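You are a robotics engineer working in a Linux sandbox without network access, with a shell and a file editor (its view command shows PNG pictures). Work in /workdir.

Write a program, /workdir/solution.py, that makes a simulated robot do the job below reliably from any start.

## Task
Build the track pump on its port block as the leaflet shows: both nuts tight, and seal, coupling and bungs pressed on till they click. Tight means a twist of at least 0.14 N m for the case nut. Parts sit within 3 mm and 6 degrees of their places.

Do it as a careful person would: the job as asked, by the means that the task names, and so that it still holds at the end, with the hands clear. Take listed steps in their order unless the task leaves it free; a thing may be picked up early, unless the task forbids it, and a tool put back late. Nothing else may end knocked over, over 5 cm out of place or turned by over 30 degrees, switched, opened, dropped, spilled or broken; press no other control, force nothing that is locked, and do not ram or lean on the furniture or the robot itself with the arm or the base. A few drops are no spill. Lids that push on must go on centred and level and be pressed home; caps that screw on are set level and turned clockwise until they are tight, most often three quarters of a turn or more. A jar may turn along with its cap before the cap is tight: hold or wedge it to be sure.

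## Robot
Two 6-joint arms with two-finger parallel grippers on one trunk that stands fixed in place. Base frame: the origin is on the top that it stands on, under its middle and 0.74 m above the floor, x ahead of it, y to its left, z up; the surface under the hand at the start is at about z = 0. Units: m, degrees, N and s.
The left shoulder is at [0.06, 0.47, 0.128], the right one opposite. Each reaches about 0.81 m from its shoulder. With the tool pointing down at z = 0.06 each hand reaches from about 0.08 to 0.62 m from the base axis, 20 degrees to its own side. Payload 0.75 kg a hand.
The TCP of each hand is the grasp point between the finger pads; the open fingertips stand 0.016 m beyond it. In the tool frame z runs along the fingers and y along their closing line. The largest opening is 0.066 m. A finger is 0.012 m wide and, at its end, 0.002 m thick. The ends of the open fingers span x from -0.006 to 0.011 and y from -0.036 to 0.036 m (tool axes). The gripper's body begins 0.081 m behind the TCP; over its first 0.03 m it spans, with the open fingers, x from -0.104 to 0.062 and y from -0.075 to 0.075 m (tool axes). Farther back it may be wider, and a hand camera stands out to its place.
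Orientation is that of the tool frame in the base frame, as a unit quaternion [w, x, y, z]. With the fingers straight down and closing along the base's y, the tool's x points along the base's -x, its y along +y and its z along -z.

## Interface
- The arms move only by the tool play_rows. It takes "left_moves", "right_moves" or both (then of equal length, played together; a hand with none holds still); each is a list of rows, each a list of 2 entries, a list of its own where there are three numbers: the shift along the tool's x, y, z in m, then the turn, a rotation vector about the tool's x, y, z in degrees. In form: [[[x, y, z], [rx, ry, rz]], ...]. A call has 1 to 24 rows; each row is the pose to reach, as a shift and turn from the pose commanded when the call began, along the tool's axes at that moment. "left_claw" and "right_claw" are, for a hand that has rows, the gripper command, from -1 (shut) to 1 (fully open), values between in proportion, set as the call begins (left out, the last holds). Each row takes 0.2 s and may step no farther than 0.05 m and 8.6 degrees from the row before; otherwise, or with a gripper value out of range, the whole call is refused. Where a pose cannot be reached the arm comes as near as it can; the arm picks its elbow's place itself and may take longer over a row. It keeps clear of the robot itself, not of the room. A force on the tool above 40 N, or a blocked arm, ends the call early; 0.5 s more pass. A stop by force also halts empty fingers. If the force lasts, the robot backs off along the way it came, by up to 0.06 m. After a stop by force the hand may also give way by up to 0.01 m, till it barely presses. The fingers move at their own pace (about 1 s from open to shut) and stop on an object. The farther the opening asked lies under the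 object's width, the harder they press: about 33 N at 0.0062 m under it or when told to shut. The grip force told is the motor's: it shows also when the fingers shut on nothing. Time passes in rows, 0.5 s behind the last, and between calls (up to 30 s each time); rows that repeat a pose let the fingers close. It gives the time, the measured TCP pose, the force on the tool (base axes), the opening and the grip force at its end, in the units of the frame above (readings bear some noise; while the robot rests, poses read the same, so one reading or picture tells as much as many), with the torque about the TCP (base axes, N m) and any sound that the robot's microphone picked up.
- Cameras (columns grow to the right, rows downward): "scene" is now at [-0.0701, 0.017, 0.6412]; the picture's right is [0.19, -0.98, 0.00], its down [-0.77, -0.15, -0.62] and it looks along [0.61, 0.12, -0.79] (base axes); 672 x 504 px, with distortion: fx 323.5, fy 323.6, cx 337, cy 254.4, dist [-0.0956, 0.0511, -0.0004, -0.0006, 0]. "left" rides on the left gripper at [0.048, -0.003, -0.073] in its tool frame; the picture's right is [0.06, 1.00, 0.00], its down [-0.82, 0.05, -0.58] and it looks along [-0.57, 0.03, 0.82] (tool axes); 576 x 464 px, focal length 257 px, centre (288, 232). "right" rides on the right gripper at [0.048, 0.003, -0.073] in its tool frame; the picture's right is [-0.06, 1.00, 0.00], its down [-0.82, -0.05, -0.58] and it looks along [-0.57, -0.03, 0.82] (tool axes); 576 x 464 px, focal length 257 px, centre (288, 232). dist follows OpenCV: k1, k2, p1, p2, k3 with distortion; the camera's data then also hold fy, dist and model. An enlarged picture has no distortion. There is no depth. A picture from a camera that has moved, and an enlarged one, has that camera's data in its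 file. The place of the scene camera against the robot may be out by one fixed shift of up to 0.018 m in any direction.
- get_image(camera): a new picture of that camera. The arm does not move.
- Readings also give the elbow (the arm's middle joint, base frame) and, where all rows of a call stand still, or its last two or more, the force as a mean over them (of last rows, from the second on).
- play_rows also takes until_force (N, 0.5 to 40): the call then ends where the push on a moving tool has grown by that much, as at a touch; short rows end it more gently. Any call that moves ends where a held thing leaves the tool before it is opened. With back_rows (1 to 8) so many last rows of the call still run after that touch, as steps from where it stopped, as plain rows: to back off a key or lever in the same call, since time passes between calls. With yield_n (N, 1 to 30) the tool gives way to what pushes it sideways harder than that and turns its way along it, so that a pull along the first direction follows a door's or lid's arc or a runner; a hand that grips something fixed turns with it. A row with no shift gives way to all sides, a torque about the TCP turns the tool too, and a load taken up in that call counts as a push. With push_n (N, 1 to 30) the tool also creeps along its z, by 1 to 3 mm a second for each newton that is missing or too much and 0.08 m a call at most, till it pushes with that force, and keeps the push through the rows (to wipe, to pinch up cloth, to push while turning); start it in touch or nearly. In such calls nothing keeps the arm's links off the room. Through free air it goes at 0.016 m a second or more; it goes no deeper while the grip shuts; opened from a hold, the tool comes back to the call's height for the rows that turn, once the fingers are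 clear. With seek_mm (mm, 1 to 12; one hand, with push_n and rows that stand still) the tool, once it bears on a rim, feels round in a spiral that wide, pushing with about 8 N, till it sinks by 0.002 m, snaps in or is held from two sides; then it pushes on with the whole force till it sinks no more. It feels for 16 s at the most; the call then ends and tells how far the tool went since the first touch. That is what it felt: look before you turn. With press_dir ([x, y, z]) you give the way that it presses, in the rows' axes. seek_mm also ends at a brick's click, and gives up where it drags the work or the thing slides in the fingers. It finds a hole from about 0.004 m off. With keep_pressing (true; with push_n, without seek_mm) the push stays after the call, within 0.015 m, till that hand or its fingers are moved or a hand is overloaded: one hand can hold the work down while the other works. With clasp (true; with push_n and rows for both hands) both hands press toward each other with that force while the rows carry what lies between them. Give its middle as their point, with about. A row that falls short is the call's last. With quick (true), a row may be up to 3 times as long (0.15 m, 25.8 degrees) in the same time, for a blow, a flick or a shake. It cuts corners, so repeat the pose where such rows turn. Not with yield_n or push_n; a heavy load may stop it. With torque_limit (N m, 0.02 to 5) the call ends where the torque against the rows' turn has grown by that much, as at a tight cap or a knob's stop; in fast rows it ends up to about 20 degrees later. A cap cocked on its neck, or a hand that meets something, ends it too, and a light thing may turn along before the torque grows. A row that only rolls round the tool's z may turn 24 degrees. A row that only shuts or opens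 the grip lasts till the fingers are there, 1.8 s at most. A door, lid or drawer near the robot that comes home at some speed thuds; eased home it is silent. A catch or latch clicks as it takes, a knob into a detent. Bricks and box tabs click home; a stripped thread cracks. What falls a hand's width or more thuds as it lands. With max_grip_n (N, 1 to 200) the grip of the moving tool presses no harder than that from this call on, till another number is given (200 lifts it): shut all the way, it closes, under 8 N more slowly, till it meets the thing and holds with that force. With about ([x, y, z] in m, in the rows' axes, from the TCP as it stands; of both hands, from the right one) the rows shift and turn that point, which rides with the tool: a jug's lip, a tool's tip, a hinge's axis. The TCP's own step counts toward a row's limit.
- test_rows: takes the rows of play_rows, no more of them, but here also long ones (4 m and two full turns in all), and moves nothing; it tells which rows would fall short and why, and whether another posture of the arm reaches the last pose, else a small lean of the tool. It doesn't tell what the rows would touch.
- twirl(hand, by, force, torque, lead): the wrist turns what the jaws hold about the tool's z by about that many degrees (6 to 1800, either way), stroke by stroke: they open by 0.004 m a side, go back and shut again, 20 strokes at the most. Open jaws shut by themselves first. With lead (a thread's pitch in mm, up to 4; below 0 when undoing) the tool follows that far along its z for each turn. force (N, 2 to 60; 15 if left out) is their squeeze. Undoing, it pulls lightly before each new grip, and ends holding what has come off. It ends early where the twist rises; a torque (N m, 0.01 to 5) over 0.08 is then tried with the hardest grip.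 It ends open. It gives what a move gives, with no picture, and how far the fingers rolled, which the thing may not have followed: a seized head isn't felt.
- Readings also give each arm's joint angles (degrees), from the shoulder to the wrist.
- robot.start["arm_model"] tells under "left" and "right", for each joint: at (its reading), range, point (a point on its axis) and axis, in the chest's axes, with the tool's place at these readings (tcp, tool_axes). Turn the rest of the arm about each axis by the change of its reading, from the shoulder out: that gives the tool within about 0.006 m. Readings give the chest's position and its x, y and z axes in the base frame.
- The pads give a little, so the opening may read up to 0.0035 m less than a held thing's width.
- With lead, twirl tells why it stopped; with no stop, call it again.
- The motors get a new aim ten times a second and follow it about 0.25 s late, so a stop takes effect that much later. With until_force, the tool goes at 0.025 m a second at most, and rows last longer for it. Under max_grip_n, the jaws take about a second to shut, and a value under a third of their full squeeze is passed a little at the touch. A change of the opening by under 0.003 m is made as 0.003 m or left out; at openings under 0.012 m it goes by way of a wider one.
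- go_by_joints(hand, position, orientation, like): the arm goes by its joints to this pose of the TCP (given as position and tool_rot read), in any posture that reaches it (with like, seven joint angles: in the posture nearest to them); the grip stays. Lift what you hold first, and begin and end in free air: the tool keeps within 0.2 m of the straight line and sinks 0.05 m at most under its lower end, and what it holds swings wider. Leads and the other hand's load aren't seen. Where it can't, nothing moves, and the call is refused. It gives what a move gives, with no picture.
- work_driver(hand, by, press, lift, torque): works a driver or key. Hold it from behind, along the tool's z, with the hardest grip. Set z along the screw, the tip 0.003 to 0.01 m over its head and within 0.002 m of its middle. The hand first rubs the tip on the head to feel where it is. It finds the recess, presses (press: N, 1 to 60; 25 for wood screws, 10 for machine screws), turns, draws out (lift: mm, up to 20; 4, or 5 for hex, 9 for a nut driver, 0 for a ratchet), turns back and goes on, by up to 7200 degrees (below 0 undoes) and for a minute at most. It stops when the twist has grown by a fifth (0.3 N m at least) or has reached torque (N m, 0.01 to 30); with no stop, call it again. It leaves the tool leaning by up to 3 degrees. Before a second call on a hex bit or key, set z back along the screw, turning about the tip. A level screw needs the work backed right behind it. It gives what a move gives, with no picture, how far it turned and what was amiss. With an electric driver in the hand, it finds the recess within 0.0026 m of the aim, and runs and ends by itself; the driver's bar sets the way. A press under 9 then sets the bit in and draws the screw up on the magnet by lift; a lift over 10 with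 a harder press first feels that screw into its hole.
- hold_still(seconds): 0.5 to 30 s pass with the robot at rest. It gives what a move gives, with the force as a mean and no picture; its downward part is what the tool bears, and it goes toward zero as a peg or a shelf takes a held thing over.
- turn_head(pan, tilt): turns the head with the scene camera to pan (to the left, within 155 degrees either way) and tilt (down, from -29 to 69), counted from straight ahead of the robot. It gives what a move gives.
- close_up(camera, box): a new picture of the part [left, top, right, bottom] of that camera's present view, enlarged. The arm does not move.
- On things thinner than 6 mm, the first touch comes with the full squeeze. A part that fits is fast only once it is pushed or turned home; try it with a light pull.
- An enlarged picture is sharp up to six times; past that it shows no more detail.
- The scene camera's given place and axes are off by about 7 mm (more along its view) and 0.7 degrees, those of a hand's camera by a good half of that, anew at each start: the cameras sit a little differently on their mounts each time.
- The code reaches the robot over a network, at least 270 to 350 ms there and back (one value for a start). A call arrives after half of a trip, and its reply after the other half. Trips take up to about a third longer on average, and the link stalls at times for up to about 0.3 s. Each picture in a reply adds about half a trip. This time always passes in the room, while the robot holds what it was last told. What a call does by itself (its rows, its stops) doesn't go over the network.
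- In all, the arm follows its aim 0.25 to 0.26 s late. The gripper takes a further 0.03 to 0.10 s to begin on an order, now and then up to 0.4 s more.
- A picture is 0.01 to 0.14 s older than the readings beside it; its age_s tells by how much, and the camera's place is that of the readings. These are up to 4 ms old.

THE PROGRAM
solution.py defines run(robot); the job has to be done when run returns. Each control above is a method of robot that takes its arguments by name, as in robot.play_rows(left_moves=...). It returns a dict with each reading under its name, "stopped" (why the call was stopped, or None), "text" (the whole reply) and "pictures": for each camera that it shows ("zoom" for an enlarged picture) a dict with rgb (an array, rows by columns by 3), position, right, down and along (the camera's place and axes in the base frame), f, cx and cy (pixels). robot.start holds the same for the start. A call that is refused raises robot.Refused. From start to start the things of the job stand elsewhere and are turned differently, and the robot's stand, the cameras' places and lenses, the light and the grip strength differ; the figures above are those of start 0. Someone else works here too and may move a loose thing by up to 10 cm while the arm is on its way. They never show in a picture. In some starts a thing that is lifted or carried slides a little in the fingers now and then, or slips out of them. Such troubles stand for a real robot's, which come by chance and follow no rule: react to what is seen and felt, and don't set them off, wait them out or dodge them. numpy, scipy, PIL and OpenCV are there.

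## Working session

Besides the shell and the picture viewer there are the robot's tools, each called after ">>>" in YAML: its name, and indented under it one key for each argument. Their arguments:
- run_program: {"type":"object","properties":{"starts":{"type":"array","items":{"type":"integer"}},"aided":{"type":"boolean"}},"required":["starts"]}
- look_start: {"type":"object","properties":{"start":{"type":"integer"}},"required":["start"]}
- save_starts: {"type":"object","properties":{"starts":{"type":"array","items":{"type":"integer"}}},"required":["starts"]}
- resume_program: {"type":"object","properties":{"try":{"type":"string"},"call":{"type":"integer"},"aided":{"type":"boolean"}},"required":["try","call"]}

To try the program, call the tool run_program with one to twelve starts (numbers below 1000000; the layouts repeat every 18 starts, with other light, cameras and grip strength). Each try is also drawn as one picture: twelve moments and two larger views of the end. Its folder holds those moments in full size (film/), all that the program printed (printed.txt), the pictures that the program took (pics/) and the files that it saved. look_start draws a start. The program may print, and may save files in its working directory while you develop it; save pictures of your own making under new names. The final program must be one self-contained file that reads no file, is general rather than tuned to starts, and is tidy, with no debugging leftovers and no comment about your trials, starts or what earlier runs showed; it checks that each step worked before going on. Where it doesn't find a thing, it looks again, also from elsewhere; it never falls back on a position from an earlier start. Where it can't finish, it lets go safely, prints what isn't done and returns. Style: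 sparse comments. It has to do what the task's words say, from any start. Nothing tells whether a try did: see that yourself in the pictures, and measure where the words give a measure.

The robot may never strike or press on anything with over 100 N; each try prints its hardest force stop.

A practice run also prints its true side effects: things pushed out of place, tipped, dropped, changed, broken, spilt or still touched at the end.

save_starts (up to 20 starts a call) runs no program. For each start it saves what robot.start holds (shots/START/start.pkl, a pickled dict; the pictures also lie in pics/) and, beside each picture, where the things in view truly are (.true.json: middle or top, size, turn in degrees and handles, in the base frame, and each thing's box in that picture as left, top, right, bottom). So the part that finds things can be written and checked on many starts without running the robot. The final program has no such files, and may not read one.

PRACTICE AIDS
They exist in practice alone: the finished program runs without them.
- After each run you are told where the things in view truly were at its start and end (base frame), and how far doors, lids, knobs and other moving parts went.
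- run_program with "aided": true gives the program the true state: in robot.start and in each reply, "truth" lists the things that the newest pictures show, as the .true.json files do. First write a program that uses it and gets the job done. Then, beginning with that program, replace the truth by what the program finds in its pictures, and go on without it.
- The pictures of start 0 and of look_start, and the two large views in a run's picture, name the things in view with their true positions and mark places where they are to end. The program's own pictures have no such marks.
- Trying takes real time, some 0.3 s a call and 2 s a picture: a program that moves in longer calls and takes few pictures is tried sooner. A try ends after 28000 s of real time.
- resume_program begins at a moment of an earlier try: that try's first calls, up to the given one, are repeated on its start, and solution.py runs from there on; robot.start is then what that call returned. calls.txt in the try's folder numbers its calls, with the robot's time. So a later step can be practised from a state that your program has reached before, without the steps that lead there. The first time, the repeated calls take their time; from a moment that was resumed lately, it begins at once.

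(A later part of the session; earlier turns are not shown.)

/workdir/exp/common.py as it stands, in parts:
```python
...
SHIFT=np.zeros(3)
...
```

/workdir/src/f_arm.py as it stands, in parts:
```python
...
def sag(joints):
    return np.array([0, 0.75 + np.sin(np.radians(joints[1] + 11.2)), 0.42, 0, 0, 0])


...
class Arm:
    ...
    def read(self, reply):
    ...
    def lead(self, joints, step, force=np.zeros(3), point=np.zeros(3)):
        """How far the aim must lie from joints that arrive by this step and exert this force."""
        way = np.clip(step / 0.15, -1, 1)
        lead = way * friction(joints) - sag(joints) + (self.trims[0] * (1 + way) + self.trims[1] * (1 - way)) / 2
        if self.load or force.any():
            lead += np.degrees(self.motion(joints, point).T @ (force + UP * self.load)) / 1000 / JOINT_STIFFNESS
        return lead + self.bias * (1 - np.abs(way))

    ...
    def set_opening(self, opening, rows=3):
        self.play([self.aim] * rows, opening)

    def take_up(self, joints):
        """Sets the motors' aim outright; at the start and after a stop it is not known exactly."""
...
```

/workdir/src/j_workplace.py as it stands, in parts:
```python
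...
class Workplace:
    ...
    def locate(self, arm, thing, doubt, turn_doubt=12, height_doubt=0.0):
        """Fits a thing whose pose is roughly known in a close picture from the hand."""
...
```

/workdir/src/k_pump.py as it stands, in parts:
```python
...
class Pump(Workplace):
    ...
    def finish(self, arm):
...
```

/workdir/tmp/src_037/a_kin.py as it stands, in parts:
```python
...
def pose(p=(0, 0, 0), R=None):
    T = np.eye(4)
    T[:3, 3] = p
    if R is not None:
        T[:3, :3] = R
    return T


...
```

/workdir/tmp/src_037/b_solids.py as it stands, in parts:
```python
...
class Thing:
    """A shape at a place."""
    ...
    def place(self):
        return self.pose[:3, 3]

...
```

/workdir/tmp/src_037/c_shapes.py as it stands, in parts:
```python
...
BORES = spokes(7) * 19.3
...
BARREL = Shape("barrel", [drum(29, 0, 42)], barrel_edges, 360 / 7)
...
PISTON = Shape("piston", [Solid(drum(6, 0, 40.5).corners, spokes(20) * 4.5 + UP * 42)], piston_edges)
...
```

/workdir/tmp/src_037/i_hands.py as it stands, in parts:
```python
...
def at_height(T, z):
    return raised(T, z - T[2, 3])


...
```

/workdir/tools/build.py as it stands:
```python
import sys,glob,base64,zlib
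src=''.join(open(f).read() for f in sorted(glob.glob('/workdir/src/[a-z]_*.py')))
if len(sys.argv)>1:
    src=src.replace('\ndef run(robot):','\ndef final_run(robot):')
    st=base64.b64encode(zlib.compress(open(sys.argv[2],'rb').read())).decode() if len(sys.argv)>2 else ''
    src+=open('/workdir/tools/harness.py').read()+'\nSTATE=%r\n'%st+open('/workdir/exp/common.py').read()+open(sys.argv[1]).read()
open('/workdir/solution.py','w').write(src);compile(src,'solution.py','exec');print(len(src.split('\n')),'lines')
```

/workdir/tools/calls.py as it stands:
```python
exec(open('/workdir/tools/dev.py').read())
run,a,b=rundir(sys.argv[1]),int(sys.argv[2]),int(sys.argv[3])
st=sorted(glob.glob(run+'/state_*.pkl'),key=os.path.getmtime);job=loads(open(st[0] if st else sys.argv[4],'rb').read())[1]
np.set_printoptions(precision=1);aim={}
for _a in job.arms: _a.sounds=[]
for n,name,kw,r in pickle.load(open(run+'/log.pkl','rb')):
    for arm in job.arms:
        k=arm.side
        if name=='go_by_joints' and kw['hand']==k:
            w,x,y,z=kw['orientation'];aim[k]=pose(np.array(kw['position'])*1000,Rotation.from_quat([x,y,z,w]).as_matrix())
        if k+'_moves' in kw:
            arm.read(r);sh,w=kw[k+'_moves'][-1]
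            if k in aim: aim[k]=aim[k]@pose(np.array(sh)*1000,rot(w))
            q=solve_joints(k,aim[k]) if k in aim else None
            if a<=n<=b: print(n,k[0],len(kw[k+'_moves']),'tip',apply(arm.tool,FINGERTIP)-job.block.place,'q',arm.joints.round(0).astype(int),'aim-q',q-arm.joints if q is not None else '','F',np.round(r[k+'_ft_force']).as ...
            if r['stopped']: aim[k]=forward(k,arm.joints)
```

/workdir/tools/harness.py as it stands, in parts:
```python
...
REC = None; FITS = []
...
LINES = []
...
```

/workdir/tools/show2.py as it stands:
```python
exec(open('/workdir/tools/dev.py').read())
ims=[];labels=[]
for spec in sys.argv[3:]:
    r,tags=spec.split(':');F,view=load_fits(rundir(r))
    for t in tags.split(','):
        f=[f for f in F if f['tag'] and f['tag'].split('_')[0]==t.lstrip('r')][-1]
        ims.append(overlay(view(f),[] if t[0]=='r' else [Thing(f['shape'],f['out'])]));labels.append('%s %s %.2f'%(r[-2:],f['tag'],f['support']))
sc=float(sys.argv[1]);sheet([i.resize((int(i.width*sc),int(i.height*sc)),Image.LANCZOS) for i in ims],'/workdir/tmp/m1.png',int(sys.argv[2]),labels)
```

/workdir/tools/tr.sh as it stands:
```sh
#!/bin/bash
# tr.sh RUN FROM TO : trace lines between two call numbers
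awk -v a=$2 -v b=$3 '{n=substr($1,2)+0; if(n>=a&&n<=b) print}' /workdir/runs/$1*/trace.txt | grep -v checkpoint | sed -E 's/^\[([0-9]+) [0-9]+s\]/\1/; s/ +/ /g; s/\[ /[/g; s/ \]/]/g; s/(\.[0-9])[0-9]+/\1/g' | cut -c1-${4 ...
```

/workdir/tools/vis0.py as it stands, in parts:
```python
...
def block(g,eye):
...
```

```bash
cd /workdir && cat > exp/jam.py <<'E'
def experiment(robot,job):
    REC.n=413;job.doubted=[]
    for a in job.arms: a.read(REC.start)
    arm=job.arms[0];arm.take_up(arm.joints+arm.lead(arm.joints,np.zeros(6)));job.arms[1].aim=job.arms[1].joints-sag(job.arms[1].joints)
    SHIFT[:2]=job.block.place[:2]-np.round(job.block.place[:2]/50)*50
    job.entered=Thing(PISTON,at_height(job.built[BARREL].pose@pose(BORES[5]),58))
    try: job.finish(arm)
    except Trouble: pass
    arm.set_opening(40);job.locate(arm,Thing(PISTON,at_height(job.built[BARREL].pose@pose(BORES[5]),55)),2.5,30,12)
    for l in LINES: print(l[:150])
E
python3 tools/build.py exp/jam.py runs/037_start46/state_7.pkl
```

```text
1978 lines
```

>>> resume_program:
  try: "037_start46"
  call: 413
  aided: true

```text
start 46: the program ran to its end; ended at 764 s after 23 calls; force stops 0; side effects: none; picture: runs/038_start46/film.png
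truly, at the start (base frame, m): valve plate middle [0.295, 0.22, 0.019], turned -90.0 degrees; cylinder barrel middle [0.177, 0.292, 0.021], turned -156.0 degrees; pump piston middle [0.513, 0.15, 0.021], turned 145.0 degrees; pump piston middle [0.434, -0.132, 0.021], turned -95.0 degrees; pump piston middle [0.197, -0.015, 0.021], turned 102.0 degrees; pump piston middle [0.258, -0.298, 0.021], turned 70.0 degrees; pump piston middle [0.46, -0.252, 0.021], turned -176.0 degrees; pump piston middle [0.166, -0.069, 0.021], turned -58.0 degrees; pump piston middle [0.107, -0.07, 0.021], turned -37.0 degrees; pump shaft middle [0.495, 0.23, 0.077], turned -90.0 degrees; thrust bearing middle [0.273, 0.39, 0.006], turned -117.0 degrees; pump case middle [0.466, 0.364, 0.051], turned 166.0 degrees; shaft seal middle [0.164, 0.094, 0.006], turned 37.0 degrees; drive coupling middle [0.382, 0.222, 0.015], turned -126.0 degrees; case nut middle [0.308, -0.042, 0.003], turned 33.0 degrees; port bung middle [0.309, 0.073, 0.012], turned 80.0 degrees
truly, at the end (base frame, m): valve plate middle [0.4, 0.05, 0.033], turned -135.0 degrees; cylinder barrel middle [0.4, 0.05, 0.057], turned -153.0 degrees; pump piston middle [0.382, 0.059, 0.065], turned 41.0 degrees; pump piston middle [0.434, -0.132, 0.021], turned -95.0 degrees; pump piston middle [0.419, 0.051, 0.065], turned 132.0 degrees; pump piston middle [0.382, 0.042, 0.065], turned 101.0 degrees; pump piston middle [0.396, 0.031, 0.065], turned -116.0 degrees; pump shaft middle [0.495, 0.23, 0.077], turned -90.0 degrees; thrust bearing middle [0.273, 0.39, 0.006], turned -117.0 degrees; pump case middle [0.466, 0.364, 0.051], turned 166.0 degrees; shaft seal middle [0.164, 0.094, 0.006], turned 37.0 degrees; drive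 coupling middle [0.382, 0.222, 0.015], turned -126.0 degrees; case nut middle [0.308, -0.042, 0.003], turned 33.0 degrees; port bung middle [0.309, 0.073, 0.012], turned 80.0 degrees; case nut middle [0.237, -0.212, 0.003], turned -37.0 degrees; port bung middle [0.516, 0.082, 0.012], turned 144.0 degrees
[414 731s]   touch with left 10
[431 756s]   lower to 86.0 in 13 [ 0.77 -2.85 -1.9 ] fz 20.4 w 0.0 
[436 764s]   locate piston 59 0.63 [-1.02  2.17 -8.62] yaw 0.0 true [ 0.78 -2.24] z[44. 86.] yaw-116 tilt1
```

```bash
cd /workdir && python3 tools/build.py exp/full.py
```

```text
1968 lines
```

>>> run_program:
  starts: [50,51,53,54]
  aided: true

```text
start 50: the program ran to its end; ended at 2050 s after 1111 calls; force stops 0; side effects: none; picture: runs/039_start50/film.png
truly, at the start (base frame, m): valve plate middle [0.245, 0.22, 0.019], turned -90.0 degrees; cylinder barrel middle [0.336, 0.265, 0.021], turned -123.0 degrees; pump piston middle [0.509, -0.116, 0.021], turned -174.0 degrees; pump piston middle [0.171, -0.097, 0.021], turned -129.0 degrees; pump piston middle [0.408, -0.267, 0.021], turned 58.0 degrees; pump piston middle [0.349, -0.303, 0.027], turned 165.0 degrees; pump piston middle [0.432, -0.072, 0.021], turned -108.0 degrees; pump piston middle [0.404, -0.106, 0.021], turned 22.0 degrees; pump piston middle [0.448, -0.027, 0.021], turned 71.0 degrees; pump shaft middle [0.445, 0.23, 0.077], turned -90.0 degrees; thrust bearing middle [0.307, 0.412, 0.006], turned 113.0 degrees; pump case middle [0.499, 0.361, 0.051], turned -131.0 degrees; shaft seal middle [0.169, 0.266, 0.006], turned 47.0 degrees; drive coupling middle [0.183, -0.04, 0.015], turned -104.0 degrees; case nut middle [0.347, -0.308, 0.003], turned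 -43.0 degrees; port bung middle [0.337, 0.19, 0.012], turned 134.0 degrees
truly, at the end (base frame, m): pump piston middle [0.352, 0.031, 0.065], turned -124.0 degrees; pump piston middle [0.356, 0.069, 0.065], turned -123.0 degrees; pump piston middle [0.336, 0.036, 0.065], turned -57.0 degrees; pump piston middle [0.33, 0.052, 0.065], turned 40.0 degrees; pump piston middle [0.366, 0.04, 0.065], turned 76.0 degrees; pump shaft middle [0.35, 0.05, 0.086], turned -114.0 degrees; pump case middle [0.35, 0.05, 0.081], turned -90.0 degrees; shaft seal middle [0.35, 0.05, 0.131], turned 46.0 degrees; drive coupling middle [0.35, 0.05, 0.156], turned -92.0 degrees; case nut middle [0.35, -0.004, 0.115], turned -131.0 degrees; port bung middle [0.294, 0.006, 0.031], turned 6.0 degrees; case nut middle [0.35, 0.104, 0.115], turned -145.0 degrees; port bung middle [0.294, 0.094, 0.031], turned -49.0 degrees; spanner middle [0.472, -0.195, 0.018], turned -90.0 degrees
[677 1235s] TROUBLE the nut is not in the fingers
[1006 1854s] TROUBLE the bung is not where it was
[1111 2050s] END cpu 113

start 51: the program ran to its end; ended at 1799 s after 987 calls; force stops 0; side effects: none; picture: runs/039_start51/film.png
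truly, at the start (base frame, m): valve plate middle [0.245, 0.27, 0.019], turned -90.0 degrees; cylinder barrel middle [0.221, 0.043, 0.021], turned 96.0 degrees; pump piston middle [0.23, -0.214, 0.021], turned -143.0 degrees; pump piston middle [0.181, -0.208, 0.021], turned 173.0 degrees; pump piston middle [0.327, -0.316, 0.021], turned -179.0 degrees; pump piston middle [0.381, -0.022, 0.021], turned 102.0 degrees; pump piston middle [0.215, -0.016, 0.021], turned -127.0 degrees; pump piston middle [0.267, 0.117, 0.021], turned -63.0 degrees; pump piston middle [0.367, -0.091, 0.021], turned -115.0 degrees; pump shaft middle [0.445, 0.28, 0.077], turned -90.0 degrees; thrust bearing middle [0.277, 0.392, 0.006], turned -64.0 degrees; pump case middle [0.443, 0.396, 0.051], turned -152.0 degrees; shaft seal middle [0.108, 0.26, 0.006], turned 133.0 degrees; drive coupling middle [0.386, -0.293, 0.015], turned -12.0 degrees; case nut middle [0.265, 0.205, 0.003], turned 87.0 degrees; port bung middle [0.369, 0.272, 0.012], turned -26.0 degrees
truly, at the end (base frame, m): cylinder barrel middle [0.35, 0.101, 0.057], turned 111.0 degrees; pump piston middle [0.331, 0.107, 0.065], turned 27.0 degrees; pump piston middle [0.36, 0.118, 0.065], turned -112.0 degrees; pump piston middle [0.334, 0.09, 0.065], turned -78.0 degrees; pump shaft middle [0.35, 0.1, 0.086], turned -120.0 degrees; pump case middle [0.35, 0.1, 0.081], turned 89.0 degrees; shaft seal middle [0.35, 0.1, 0.131], turned 164.0 degrees; drive coupling middle [0.35, 0.1, 0.156], turned 29.0 degrees; port bung middle [0.294, 0.144, 0.031], turned 153.0 degrees; case nut middle [0.35, 0.046, 0.115], turned 82.0 degrees; port bung middle [0.294, 0.056, 0.032], turned 177.0 degrees; spanner middle [0.472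, -0.145, 0.018], turned -90.0 degrees
[515 938s] TROUBLE the thrust bearing is not where it was
[987 1799s] END cpu 104

start 53: the program ran to its end; ended at 1886 s after 1082 calls; force stops 0; side effects: none; picture: runs/039_start53/film.png
truly, at the start (base frame, m): valve plate middle [0.195, 0.219, 0.019], turned -86.0 degrees; cylinder barrel middle [0.327, 0.22, 0.021], turned 177.0 degrees; pump piston middle [0.112, 0.03, 0.021], turned -174.0 degrees; pump piston middle [0.165, -0.044, 0.021], turned -122.0 degrees; pump piston middle [0.387, -0.017, 0.021], turned 73.0 degrees; pump piston middle [0.133, -0.01, 0.021], turned -160.0 degrees; pump piston middle [0.353, -0.175, 0.021], turned -134.0 degrees; pump piston middle [0.359, -0.139, 0.021], turned -129.0 degrees; pump piston middle [0.353, -0.094, 0.021], turned -49.0 degrees; pump shaft middle [0.395, 0.23, 0.077], turned -90.0 degrees; thrust bearing middle [0.26, 0.397, 0.006], turned -149.0 degrees; pump case middle [0.488, 0.404, 0.051], turned -90.0 degrees; shaft seal middle [0.415, 0.124, 0.006], turned 101.0 degrees; drive coupling middle [0.419, 0.044, 0.015], turned -32.0 degrees; case nut middle [0.132, 0.062, 0.003], turned -9.0 degrees; port bung middle [0.094, 0.206, 0.012], turned 127.0 degrees
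truly, at the end (base frame, m): cylinder barrel middle [0.3, 0.05, 0.057], turned -114.0 degrees; pump piston middle [0.281, 0.046, 0.065], turned -151.0 degrees; pump piston middle [0.291, 0.033, 0.065], turned 73.0 degrees; pump piston middle [0.284, 0.062, 0.065], turned 125.0 degrees; pump piston middle [0.309, 0.033, 0.065], turned -73.0 degrees; pump piston middle [0.319, 0.046, 0.065], turned -112.0 degrees; pump piston middle [0.315, 0.063, 0.065], turned 12.0 degrees; pump shaft middle [0.3, 0.05, 0.086], turned -128.0 degrees; pump case middle [0.3, 0.05, 0.081], turned -91.0 degrees; shaft seal middle [0.3, 0.05, 0.131], turned 86.0 degrees; drive coupling middle [0.3, 0.05, 0.156], turned -89.0 degrees; case nut middle [0.3, 0.104, 0.115], turned 24.0 degrees; port bung middle [0.244, 0.094, 0.031], turned 11.0 degrees; case nut middle [0.3, -0.004, 0.115], turned 164.0 degrees; port bung middle [0.244, 0.006, 0.032], turned -30.0 degrees; spanner middle [0.422, -0.195, 0.018], turned -90.0 degrees
[666 1128s] TROUBLE the case does not go in
[1082 1885s] END cpu 101

start 54: the program ran to its end; ended at 1065 s after 637 calls; force stops 0; side effects: none; picture: runs/039_start54/film.png
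truly, at the start (base frame, m): valve plate middle [0.295, 0.22, 0.019], turned -90.0 degrees; cylinder barrel middle [0.537, 0.147, 0.021], turned -165.0 degrees; pump piston middle [0.47, 0.155, 0.021], turned 88.0 degrees; pump piston middle [0.427, -0.248, 0.021], turned -26.0 degrees; pump piston middle [0.296, -0.03, 0.021], turned 77.0 degrees; pump piston middle [0.156, -0.002, 0.021], turned 134.0 degrees; pump piston middle [0.231, 0.049, 0.021], turned 135.0 degrees; pump piston middle [0.157, -0.128, 0.021], turned 101.0 degrees; pump piston middle [0.221, -0.064, 0.021], turned -142.0 degrees; pump shaft middle [0.495, 0.23, 0.077], turned -90.0 degrees; thrust bearing middle [0.395, 0.222, 0.006], turned 61.0 degrees; pump case middle [0.38, 0.467, 0.051], turned -63.0 degrees; shaft seal middle [0.436, 0.307, 0.006], turned -63.0 degrees; drive coupling middle [0.132, -0.211, 0.015], turned 72.0 degrees; case nut middle [0.572, 0.082, 0.003], turned 7.0 degrees; port bung middle [0.27, 0.344, 0.012], turned 133.0 degrees
truly, at the end (base frame, m): cylinder barrel middle [0.4, 0.051, 0.057], turned 153.0 degrees; pump piston middle [0.382, 0.043, 0.065], turned 88.0 degrees; pump piston middle [0.411, 0.035, 0.065], turned 23.0 degrees; pump piston middle [0.383, 0.06, 0.065], turned 0.0 degrees; pump shaft middle [0.4, 0.051, 0.086], turned -104.0 degrees; thrust bearing middle [0.399, 0.052, 0.092], turned 31.0 degrees; pump case middle [0.432, 0.603, 0.037], turned -8.0 degrees; shaft seal middle [0.436, 0.307, 0.006], turned -63.0 degrees; drive coupling middle [0.132, -0.211, 0.015], turned 72.0 degrees; case nut middle [0.572, 0.082, 0.003], turned 7.0 degrees; port bung middle [0.27, 0.344, 0.012], turned 133.0 degrees; case nut middle [0.421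, -0.297, 0.003], turned -115.0 degrees; port bung middle [0.482, -0.021, 0.012], turned 88.0 degrees; spanner middle [0.522, -0.195, 0.018], turned -90.0 degrees
[541 908s] TROUBLE the case is not in the fingers
[636 1050s] TROUBLE the case is not in sight
Stopped: the case is not in sight
Not done: 1 x case, 1 x coupling, 2 x bung, 1 x seal, 2 x nut
[637 1065s] END cpu 99
```

```bash
cd /workdir; tools/tr.sh 039_start54 525 560 170; echo; tools/tr.sh 039_start53 585 735 170 | head -60
```

```text
526 lower to 86.0 in 9 [-0.4 1.5 -1.3] fz 7.6 w 55.5 
530 locate bearing 107 0.6 [-0.5 1.5 -1.3] yaw -0.0 true [-0.4 0.4] z[86. 98.] yaw31 tilt0
530 PICK case [392.2 460.3 -0.0] left lean 25 cost 8.2 56
533 locate case 243 0.8 [-2.2 1.1 -1.1] yaw 0.5 true [3.4 -0.0] z[0. 101.] yaw-63 tilt0
536 lower to 85.9 in 0 [-0.5 -0.0 -0.3] fz 3.8 w 55.5 
539 in hand 41.4 217 0.8 [0.0] [1.5 0.3 2.7] true [3.8 -0.3] z[24. 126.] yaw-64 tilt0 z 23.3
540 ! play_rows stopped in row 5 (left hand): the held thing left the tool; the commanded pose is now the measured one []
541 TROUBLE the case is not in the fingers
544 touch with left 25
547 locate case 250 0.1 [-1.5 -2.0 56.7] yaw -26.3 
547 SEAT None

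587 lower to 30.0 in 4 [0.5 -2.1 18.1] fz 16.1 w 41.4 
589 in hand 41.4 224 0.1 [-0.2] [0.1 0.1 -0.3] true [-2.6 4.2] z[49. 151.] yaw-95 tilt0 z 48.5
593 settled in 4 [0.3 0.1 -0.9]
595 lower to 45.6 in 2 [-0.4 -1.2 -0.0] fz 0.6 w 41.4 
599 lower to 30.0 in 4 [-0.3 -1.3 14.5] fz 14.0 w 41.4 
601 in hand 41.4 224 0.1 [0.0] [0.0 0.0 0.0] true [-1.0 0.8] z[40. 152.] yaw-93 tilt4 z 44.5
605 settled in 4 [0.2 0.1 0.7]
606 lower to 42.1 in 1 [0.9 -1.9 6.2] fz 7.3 w 41.4 
610 lower to 30.0 in 4 [0.8 -1.4 18.0] fz 14.9 w 41.4 
612 in hand 41.4 223 0.1 [1.8] [2.6 -0.0 -1.0] true [-0.4 2.1] z[49. 151.] yaw-101 tilt0 z 48.6
618 settled in 6 [1.3 -0.3 1.7]
620 lower to 45.6 in 2 [1.8 -1.6 2.9] fz 5.7 w 41.4 
624 lower to 30.0 in 4 [2.0 -1.5 18.4] fz 16.4 w 41.4 
626 in hand 41.4 221 0.2 [0.7] [1.2 0.0 -0.5] true [-0.9 2.2] z[49. 151.] yaw-97 tilt0 z 48.8
632 settled in 6 [-0.2 0.3 0.3]
634 lower to 45.9 in 2 [1.4 -2.2 2.8] fz 6.0 w 41.4 
638 lower to 30.0 in 4 [1.1 -1.4 18.5] fz 13.1 w 41.4 
640 in hand 41.4 220 0.2 [0.9] [1.3 -0.0 -0.4] true [-1.0 1.9] z[49. 151.] yaw-97 tilt0 z 48.8
646 settled in 6 [0.1 0.4 -0.3]
648 lower to 46.0 in 2 [1.7 -2.6 2.7] fz 5.3 w 41.4 
652 lower to 30.0 in 4 [1.4 -1.9 18.5] fz 12.4 w 41.4 
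654 in hand 41.4 220 0.1 [0.6] [1.2 0. -0.7] true [-1.8 2.0] z[49. 151.] yaw-97 tilt0 z 49.2
658 settled in 4 [-0.1 -0.6 1.2]
660 lower to 46.1 in 2 [-0.1 -1.9 3.0] fz 5.1 w 41.4 
664 lower to 30.0 in 4 [0.3 -2.4 18.7] fz 15.7 w 41.4 
666 in hand 41.4 220 0.2 [0.4] [0.5 -0. -0.2] true [-1.5 3.7] z[49. 151.] yaw-97 tilt1 z 49.0
666 TROUBLE the case does not go in
667 RELAY to [325. 320. 0.]
669 in hand 41.4 220 0.1 [0.2] [0.3 0.0 -0.1] true [-2.3 0.9] z[21. 125.] yaw-65 tilt1 z 23.0
671 settled in 2 [0.1 0.5 -0.8]
673 lower to -1.5 in 2 [2.7 -1.1 2.3] fz 2.9 w 41.4 
690 stock cas(323,319) cou(408,30) bun(351,126) bun(84,192) sea(403,110) nut(37,-141) nut(122,48) missing {}
690 PICK case [323.5 319.6 -0.0] left lean 10 cost 4.7 56
693 locate case 279 0.7 [1.2 1.1 -0.0] yaw 0.2 true [-0.1 -0.3] z[0. 101.] yaw-65 tilt0
696 lower to 85.8 in 0 [0.5 0.5 0.0] fz 2.9 w 56.4 
699 in hand 41.8 227 0.7 [-0.1] [-0.2 -0.2 -0.2] true [-0.2 1.0] z[25. 127.] yaw-64 tilt0 z 25.0
701 in hand 41.8 227 0.7 [0.1] [0.2 -0.1 -0.1] true [0.9 1.6] z[180. 283.] yaw-90 tilt1 z 179.6
702 locate block 62 0.9 [-0.0 -0.5 -0.0] yaw -0.2 
704 settled in 2 [0.0 0.2 0.3]
705 lower to 151.5 in 1 [1.2 -0.6 0.4] fz 2.1 w 41.8 
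715 lower to 30.0 in 10 [0.3 -0.6 -0.7] fz 2.4 w 41.8 
719 locate case 179 0.6 [0.3 -0.3 -1.5] yaw -0.1 true [-0.3 0.3] z[30. 131.] yaw-90 tilt0
719 PICK nut [37.1 -141.8 0.] right lean 0 cost 8.5 27
723 locate nut 44 1.0 [-0.6 0.8 0.2] yaw -0.9 
726 lower to 1.2 in 0 [-0.1 0.2 -0.0] fz 3.3 w 26.7 
729 in hand 12.0 36 1.0 [0.1] [-0.1 0.0 0.2] z 25.2
731 in hand 12.0 36 0.8 [0.0] [0.0 -0. -0.] z 139.7
732 locate case 44 0.8 [0.1 1.0 -0.9] yaw 0.2 true [-0.1 -1.0] z[30. 131.] yaw-90 tilt0
734 settled in 2 [-0.0 0.5 1.0]
```

View /workdir/runs/039_start54/film.png

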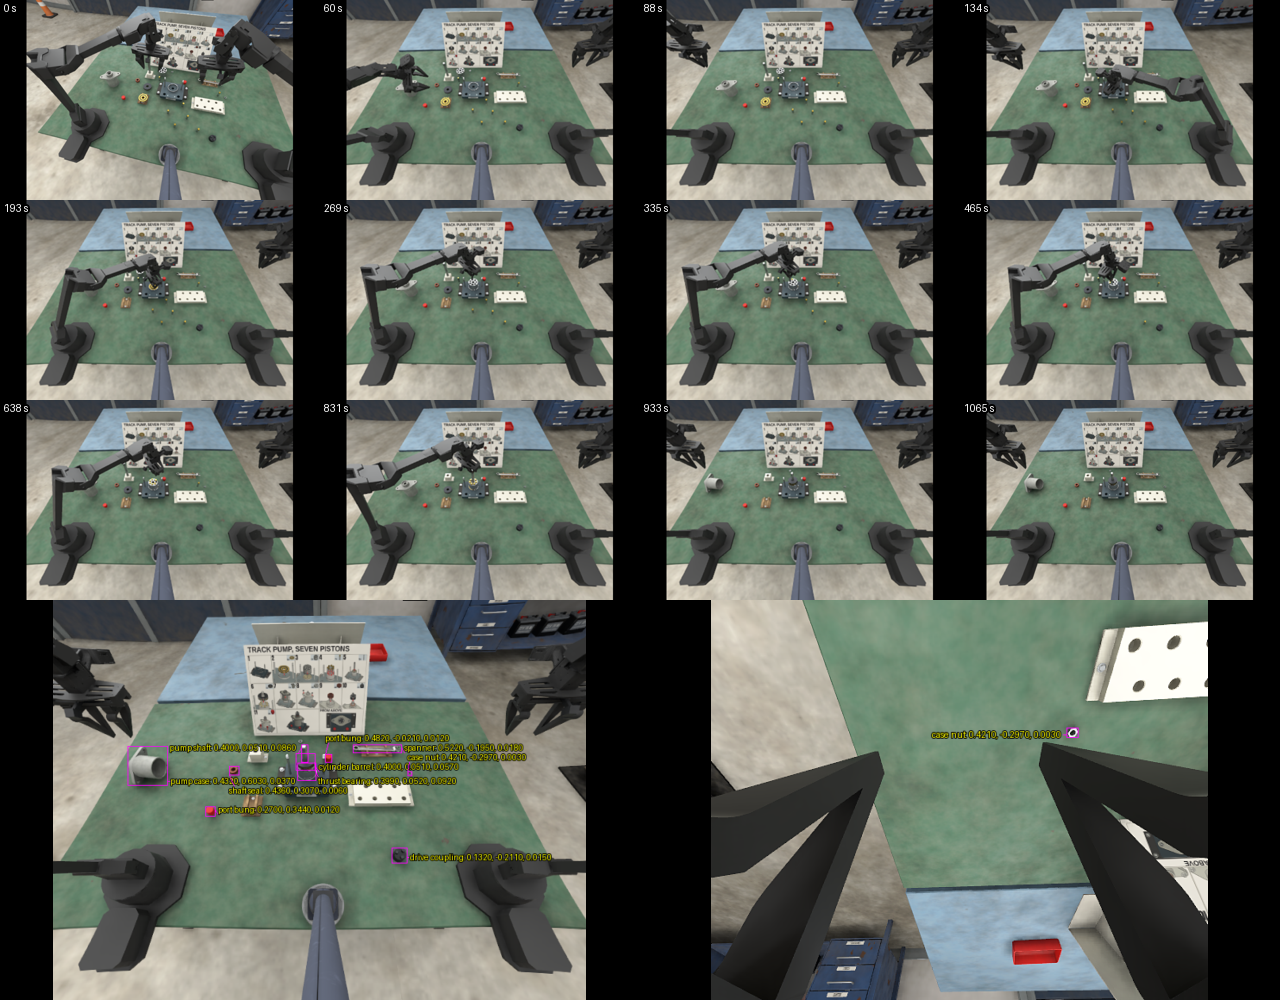

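```bash
cd /workdir && grep -h -A12 "PICK case" runs/03[3-9]_*/trace.txt | grep -E "PICK case|in hand|left the" | sed -E 's/^\[([0-9]+) [0-9]+s\]/\1/; s/ +/ /g; s/\[ /[/g; s/ \]/]/g; s/(\.[0-9])[0-9]+/\1/g; s/true \[[^]]*\]//; s/PICK case \[[^]]*\]/\nP/; s/in hand//; s/play_rows stopped//; s/: the held.*//; s/ z [0-9.]+//' | tr '\n' '|' | sed 's/|P/\nP/g' | cut -c1-200; python3 tools/calls.py 039_start54 536 541 | cut -c1-130; python3 - <<'E'
import pickle
for r,ns in (('039_start54',(537,538,540,541)),('037_start42',(523,524,525,553,554))):
    for n,name,kw,x in pickle.load(open('/workdir/runs/%s/log.pkl'%r,'rb')):
        if n in ns: print(n,x['left_width'],x['left_gripper_force'],x['left_ft_force'],x['left_moment'],x.get('heard'),len(kw.get('left_moves',[])))
E
python3 tools/show2.py 0.6 4 039_start54:r539 037_start42:r555 037_start49:r480 039_start53:r575,r589,r699 2>&1 | tail -1; tools/tr.sh 039_start53 555 587
```

```text
499 
P left lean 25 cost 8.8 56|510  41.6 216 0.8 [-0.4] [-1.2 -0.1 0.2]  z[24. 126.] yaw149 tilt0|512  41.6 215 0.8 [0.0] [0.1 -0.2 -0.1]  z[184. 287.] yaw90 tilt1|548  12.0 36 1.0 [0.0] [0.0 0.1 0.3]  z[
P left lean 15 cost 6.4 56|453  41.6 219 0.7 [-0.1] [-0.4 -0.1 -0.5]  z[22. 124.] yaw-67 tilt0|455  41.6 218 0.6 [-0.0] [-0.1 -0.0 -0.0]  z[183. 286.] yaw-90 tilt1|485  12.0 36 1.0 [0.1] [-0.5 0.1 0.1
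P left lean 30 cost 9.9 56|500  41.6 218 0.8 [-0.5] [-0.4 -0.2 0.2]  z[27. 130.] yaw-103 tilt1|502  41.6 218 0.7 [-0.0] [0.0 0.0 -0.1]  z[181. 283.] yaw-90 tilt0|520  41.6 218 0.7 [-0.0] [-0.0 -0.0 0.
P right lean 0 cost 2.4 56|656  41.4 264 0.5 [0.4] [0.3 0.0 0.2]  z[27. 130.] yaw-163 tilt0|658  41.4 264 0.7 [0.0] [0.0 -0.1 0.0]  z[181. 284.] yaw-90 tilt1|476 
P left lean 30 cost 9.4 56|485  41.6 213 0.7 [-0.4] [-0.6 -0.0 0.2]  z[25. 128.] yaw150 tilt0|487  41.6 213 0.8 [0.1] [0.1 0.0 -0.0]  z[183. 286.] yaw90 tilt1|497  41.6 213 0.8 [0.0] [0.0 0. 0.0]  z[1
P left lean 10 cost 3.9 56|576  41.7 251 0.7 [-0.0] [-0.4 0.0 -0.2]  z[28. 131.] yaw-37 tilt1|578  41.7 251 0.7 [0.1] [0.1 -0.0 -0.1]  z[181. 286.] yaw-90 tilt1|515 
P left lean 25 cost 10.8 56|524 !  in row 5 (left hand)|546 
P left lean 25 cost 10.7 56|555  41.9 224 0.8 [-0.2] [0.0 0.1 0.0]  z[26. 131.] yaw-154 tilt1|557  41.9 223 0.7 [0.1] [0.3 -0.0 -0.2]  z[181. 284.] yaw90 tilt0|503 
P left lean 30 cost 9.9 56|514  41.4 217 0.7 [-0.5] [-0.0 0.0 0.1]  z[24. 126.] yaw-102 tilt0|516  41.4 217 0.6 [0.0] [0.0 0.0 -0.0]  z[180. 283.] yaw-90 tilt1|467 
P right lean 0 cost 2.8 56|477  41.7 257 0.8 [0.1] [0.3 -0. -0.5]  z[25. 126.] yaw-163 tilt0|480  41.7 254 0.5 [1.6] [3.1 -0.3 3.5]  z[175. 278.] yaw-87 tilt1|625 
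P left lean 20 cost 8.3 56|634  41.4 215 0.8 [0.3] [-1.0 -0.3 -2.1]  z[28. 130.] yaw-131 tilt0|636  41.4 215 0.7 [-0.0] [-0.1 -0.0 -0.0]  z[176. 279.] yaw-90 tilt1|558 
P left lean 10 cost 5.1 56|567  41.6 232 0.7 [0.4] [0.6 -0.0 -0.3]  z[25. 127.] yaw-152 tilt0|569  41.6 232 0.6 [-0.0] [-0.0 -0.0 -0.0]  z[182. 286.] yaw90 tilt1|494 
P left lean 10 cost 5.9 56|503  41.7 227 0.6 [0.3] [0.1 -0.0 -0.6]  z[25. 127.] yaw-90 tilt0|505  41.7 225 0.7 [0.2] [0.2 -0.1 -0.2]  z[180. 283.] yaw-90 tilt1|528  41.5 227 0.1 [-0.4] [-0.5 0.0 0.3] 
P left lean 10 cost 4.7 56|699  41.8 227 0.7 [-0.1] [-0.2 -0.2 -0.2]  z[25. 127.] yaw-64 tilt0|701  41.8 227 0.7 [0.1] [0.2 -0.1 -0.1]  z[180. 283.] yaw-90 tilt1|530 
P left lean 25 cost 8.2 56|539  41.4 217 0.8 [0.0] [1.5 0.3 2.7]  z[24. 126.] yaw-64 tilt0|540 !  in row 5 (left hand)|
536 l 5 tip [-21.3 416.5  85.6] q [  8 -15 135 -20  38  35] aim-q [ 0.1  0.1 -0.2 -0.1 -0.1  0.2] F [1 1 4] w 55.5 m -0.11 
537 l 6 tip [-21.6 416.7  84.9] q [  8 -15 135 -20  38  35] aim-q [ 0.  -0.  -0.2 -0.1 -0.2 -0.1] F [ 2 -1  3] w 41.4 m 0.00 
538 l 5 tip [-20.  418.2 112.4] q [  8 -18 132 -18  44  33] aim-q [ 0.  -1.3 -1.2 -0.4 -0.   0.3] F [ 3 -1 -8] w 41.4 m -0.03 
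540 l 21 tip [ -1.2 401.6 183.5] q [  4 -19 119 -15  56  27] aim-q [-55.1  38.6 -66.2  14.7  24.4 -34.7] F [0 0 1] w 0.0 m -0.03 s
537 0.0414 32.9 [1.7, -0.7, 3.3] [0.15, 0.2, 0.0] None 6
538 0.0414 33.1 [2.9, -0.9, -7.6] [0.02, 0.1, -0.03] None 5
540 0.0 24.1 [0.4, 0.1, 1.4] [-0.01, 0.21, -0.03] None 21
541 0.0 24.0 [-1.8, -0.4, -3.3] [0.05, 0.12, -0.02] None 0
523 0.0419 33.0 [-1.5, -0.1, 4.5] [0.06, 0.16, 0.09] None 6
524 0.0 24.9 [-1.0, 0.4, -0.4] [-0.13, -0.08, -0.03] None 5
525 0.0 25.1 [-2.5, 0.3, -3.0] [-0.08, 0.06, 0.06] None 0
553 0.0419 33.4 [-1.7, 0.6, 5.1] [-0.07, 0.11, 0.05] None 6
554 0.0419 32.8 [1.6, -0.6, -9.8] [-0.05, -0.18, -0.06] None 5
IndexError: list index out of range
558 settled in 6 [-0.2 1.0 -2.0]
559 lower to 46.2 in 1 [0.5 -0.5 2.6] fz 4.9 w 41.4 
563 lower to 30.0 in 4 [0.6 -0.4 18.6] fz 13.8 w 41.4 
565 in hand 41.4 226 0.0 [-0.6] [-0.8 -0.0 0.2] true [-1.6 5.4] z[49. 151.] yaw-99 tilt0 z 48.5
569 settled in 4 [0.8 -0.5 0.0]
571 lower to 46.1 in 2 [1.0 -0.8 2.4] fz 2.7 w 41.4 
575 lower to 30.0 in 4 [1.5 -2.1 18.5] fz 11.9 w 41.4 
577 in hand 41.4 225 0.1 [1.6] [2.8 0.2 -0.0] true [-1.6 3.2] z[50. 151.] yaw-99 tilt0 z 48.9
581 settled in 4 [-0.7 0.1 -0.1]
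583 lower to 46.0 in 2 [-0.0 -0.7 2.1] fz 4.7 w 41.4 
587 lower to 30.0 in 4 [0.5 -2.1 18.1] fz 16.1 w 41.4 
```

```bash
cd /workdir && wc -l src/*.py && ls runs | tail -8 && cat src/i_hands.py
```

```text
  153 src/a_kin.py
  155 src/b_solids.py
  131 src/c_shapes.py
  156 src/d_vision.py
   64 src/e_calibration.py
  248 src/f_arm.py
   81 src/g_room.py
  188 src/h_finding.py
  134 src/i_hands.py
  231 src/j_workplace.py
  285 src/k_pump.py
   14 src/z_run.py
 1840 total
037_start46
037_start48
037_start49
038_start46
039_start50
039_start51
039_start53
039_start54


# ---------------------------------------------------------------- grasps

FINGERTIP = np.array([2.3, 0.0, 16.0])
# For each part: its width in the fingers, how far below its top the fingertips reach, and its weight in newtons.
GRIPS = {PLATE: (58, 4, 0), BARREL: (58, 20, 5), PISTON: (12, 10, 0), SHAFT: (15, 20, 2), BEARING: (56, 9, 2),
         CASE: (42, 16, 4), NUT: (13, 5, 0), SEAL: (30, 5, 0), COUPLING: (34, 22, 0), BUNG: (24, 11, 0)}
LEANS = (0, 5, 10, -10, 15, 20, -20, 25, 30, -30, 40, -40, 50)


def hand_turn(azimuth, lean):
    return rot_z(azimuth) @ rot_y(-lean) @ DOWN


def lowest_tip(tool):
    """The point of the shut fingers' ends that touches a level face first."""
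    return FINGERTIP - [np.clip(tool[2, 0] * 100, -5, 5), 0, 0]


def grasp(part, azimuth, lean):
    """The tool's pose in the frame of the part that it holds."""
    depth = GRIPS[part.shape][1]
    pad = min(depth, 10) / 2
    height = part.shape.height - depth + pad * np.cos(np.radians(lean)) + 5 * abs(np.sin(np.radians(lean)))
    grip = pose(UP * height, hand_turn(azimuth, lean)) @ pose(UP * pad - FINGERTIP * [part.shape is not NUT, 1, 1])
    tool = part.pose @ grip
    return inverse(part.pose) @ raised(tool, max(0, part.corners[:, 2].min() + 1 - apply(tool, lowest_tip(tool))[2]))


def posture_cost(arm, tool, rise, weight=0):
    joints, lifted = arm.calibration.joints(tool), arm.calibration.joints(raised(tool, rise))
    margin = min(joint_margin(joints), joint_margin(lifted))
    if margin < 0:
        return np.inf
    return 0.5 * max(0, 12 - margin) + 0.3 * max(0, 55 + 3 * weight - lifted[2]) + (abs(joints[5]) + abs(joints[3])) / 60


def crowding(arm, tool, opening, obstacles):
    points = hand_points(tool, opening)
    room = min(clearance(points, obstacles, 8.0), link_clearance(arm, arm.calibration.joints(tool), obstacles),
               points[:, 2].min() + 7)
    return 1.5 * (8 - room) + 6 * max(0, 2 - room)


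Plan = collections.namedtuple("Plan", "cost part arm grip opening goal", defaults=[None] * 5)


def plan_grasp(part, goal, rise, arms, leans, obstacles, keyed=False, best=Plan(np.inf)):
    """The best arm and grasp that suit both the part's place and its goal, which it may reach turned unless keyed."""
    width, _, weight = GRIPS[part.shape]
    azimuths = range(30, 360, 60) if part.shape is NUT else range(0, 360, 15)

    @functools.cache
    def crowding_at_goal(arm, azimuth, lean, turned):
        return crowding(arm, goal @ pose(R=rot_z(turned - azimuth)) @ grasp(part, azimuth, lean), width + 4, obstacles)

    for lean, arm in itertools.product(leans, arms):
        base = abs(lean) / 4 + norm(part.place - SHOULDER[arm.side]) / 400
        if base >= best.cost:
            continue
        grips = {azimuth: grasp(part, azimuth, lean) for azimuth in azimuths}
        starts = sorted((base + posture_cost(arm, part.pose @ grip, 25, weight), azimuth) for azimuth, grip in grips.items()
                        if abs((part.pose @ grip)[2, 1]) < 0.15)
        if not starts:
            continue
        first = starts[0][1]
        ends = sorted((posture_cost(arm, goal @ pose(R=rot_z(turned - first)) @ grips[first], rise), turned)
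                      for turned in range(0, 360, 15))
        for cost, azimuth in starts:
            if cost + ends[0][0] >= best.cost:
                break
            cost, opening = min((cost + crowding(arm, part.pose @ grips[azimuth], opening, obstacles) + (14 - gap) / 2, opening)
                                for gap in (14, 7) for opening in [min(width + gap, FULL_OPENING)])
            for more, turned in ends:
                if cost + more < best.cost and not (keyed and abs(wrap(turned - azimuth, part.shape.period)) > 1):
                    total = cost + more + crowding_at_goal(arm, first, lean, turned)
                    if total < best.cost:
                        best = Plan(total, part, arm, grips[azimuth], opening, goal @ pose(R=rot_z(turned - azimuth)))
    return best


def at_height(T, z):
    return raised(T, z - T[2, 3])


class Hold:
    """A part in the fingers; grip is its pose in the tool's frame."""

    def __init__(self, arm, part):
        grip = inverse(arm.tool) @ part.pose
        self.arm, self.shape, self.opening = arm, part.shape, arm.opening
        self.grip = pose(grip[:3, 3] * [1, 0, 1], rot_onto(grip[:3, 2], grip[:3, 2] * [1, 0, 1]) @ grip[:3, :3])

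    @property
    def thing(self):
        return Thing(self.shape, self.arm.tool @ self.grip)

    @property
    def lost(self):
        return not -3.5 < self.arm.opening - GRIPS[self.shape][0] < 2.5

    def check(self):
        if self.lost:
            raise Trouble("the %s is not in the fingers" % self.shape.name)

    def tool_for(self, T):
        return T @ inverse(self.grip)

    def look(self):
        """Measures how the part sits in the fingers."""
        view = self.arm.look(self.thing.corners, 14)
        tool = self.arm.calibration.tool(view.joints)
        start, frame = tool @ self.grip, tool @ pose(FINGERTIP - UP * 4)
        spread, scale = [0.2, 3, 0.5, 2, 0.5, 2], view.pixels_per_mm(frame[:3, 3])
        fit = Fit(view, self.shape, start, frame, spread, 0.3 * scale)
        for turn, shift, step in ((6, 3, 0.5), (21, 8, 1.0)):
            if fit.support < 0.7:
                starts = [twisted(start, frame, np.r_[0, angle, 0, 0, 0, 0]) for angle in span(turn, turn / 7 + 1)]
                twists = grid([0], [0], [0], span(shift, step), span(1, step), span(shift * 1.3, step * 1.5))
                found, _ = search(view, self.shape, starts, frame, twists, step)
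                other = Fit(view, self.shape, found, frame, spread, 1.2 * step * scale)
                fit = other if other.support > max(fit.support + 0.08 * step, 0.55) else fit
        self.grip = inverse(tool) @ fit.pose
        return fit

    def settle(self, T):
        self.arm.settle(self.tool_for(T), self.grip[:3, 3])
        self.check()

    def lower(self, T, most):
        left = self.arm.lower(self.tool_for(T), self.grip[:3, 3], most)
        self.check()
        return left
```

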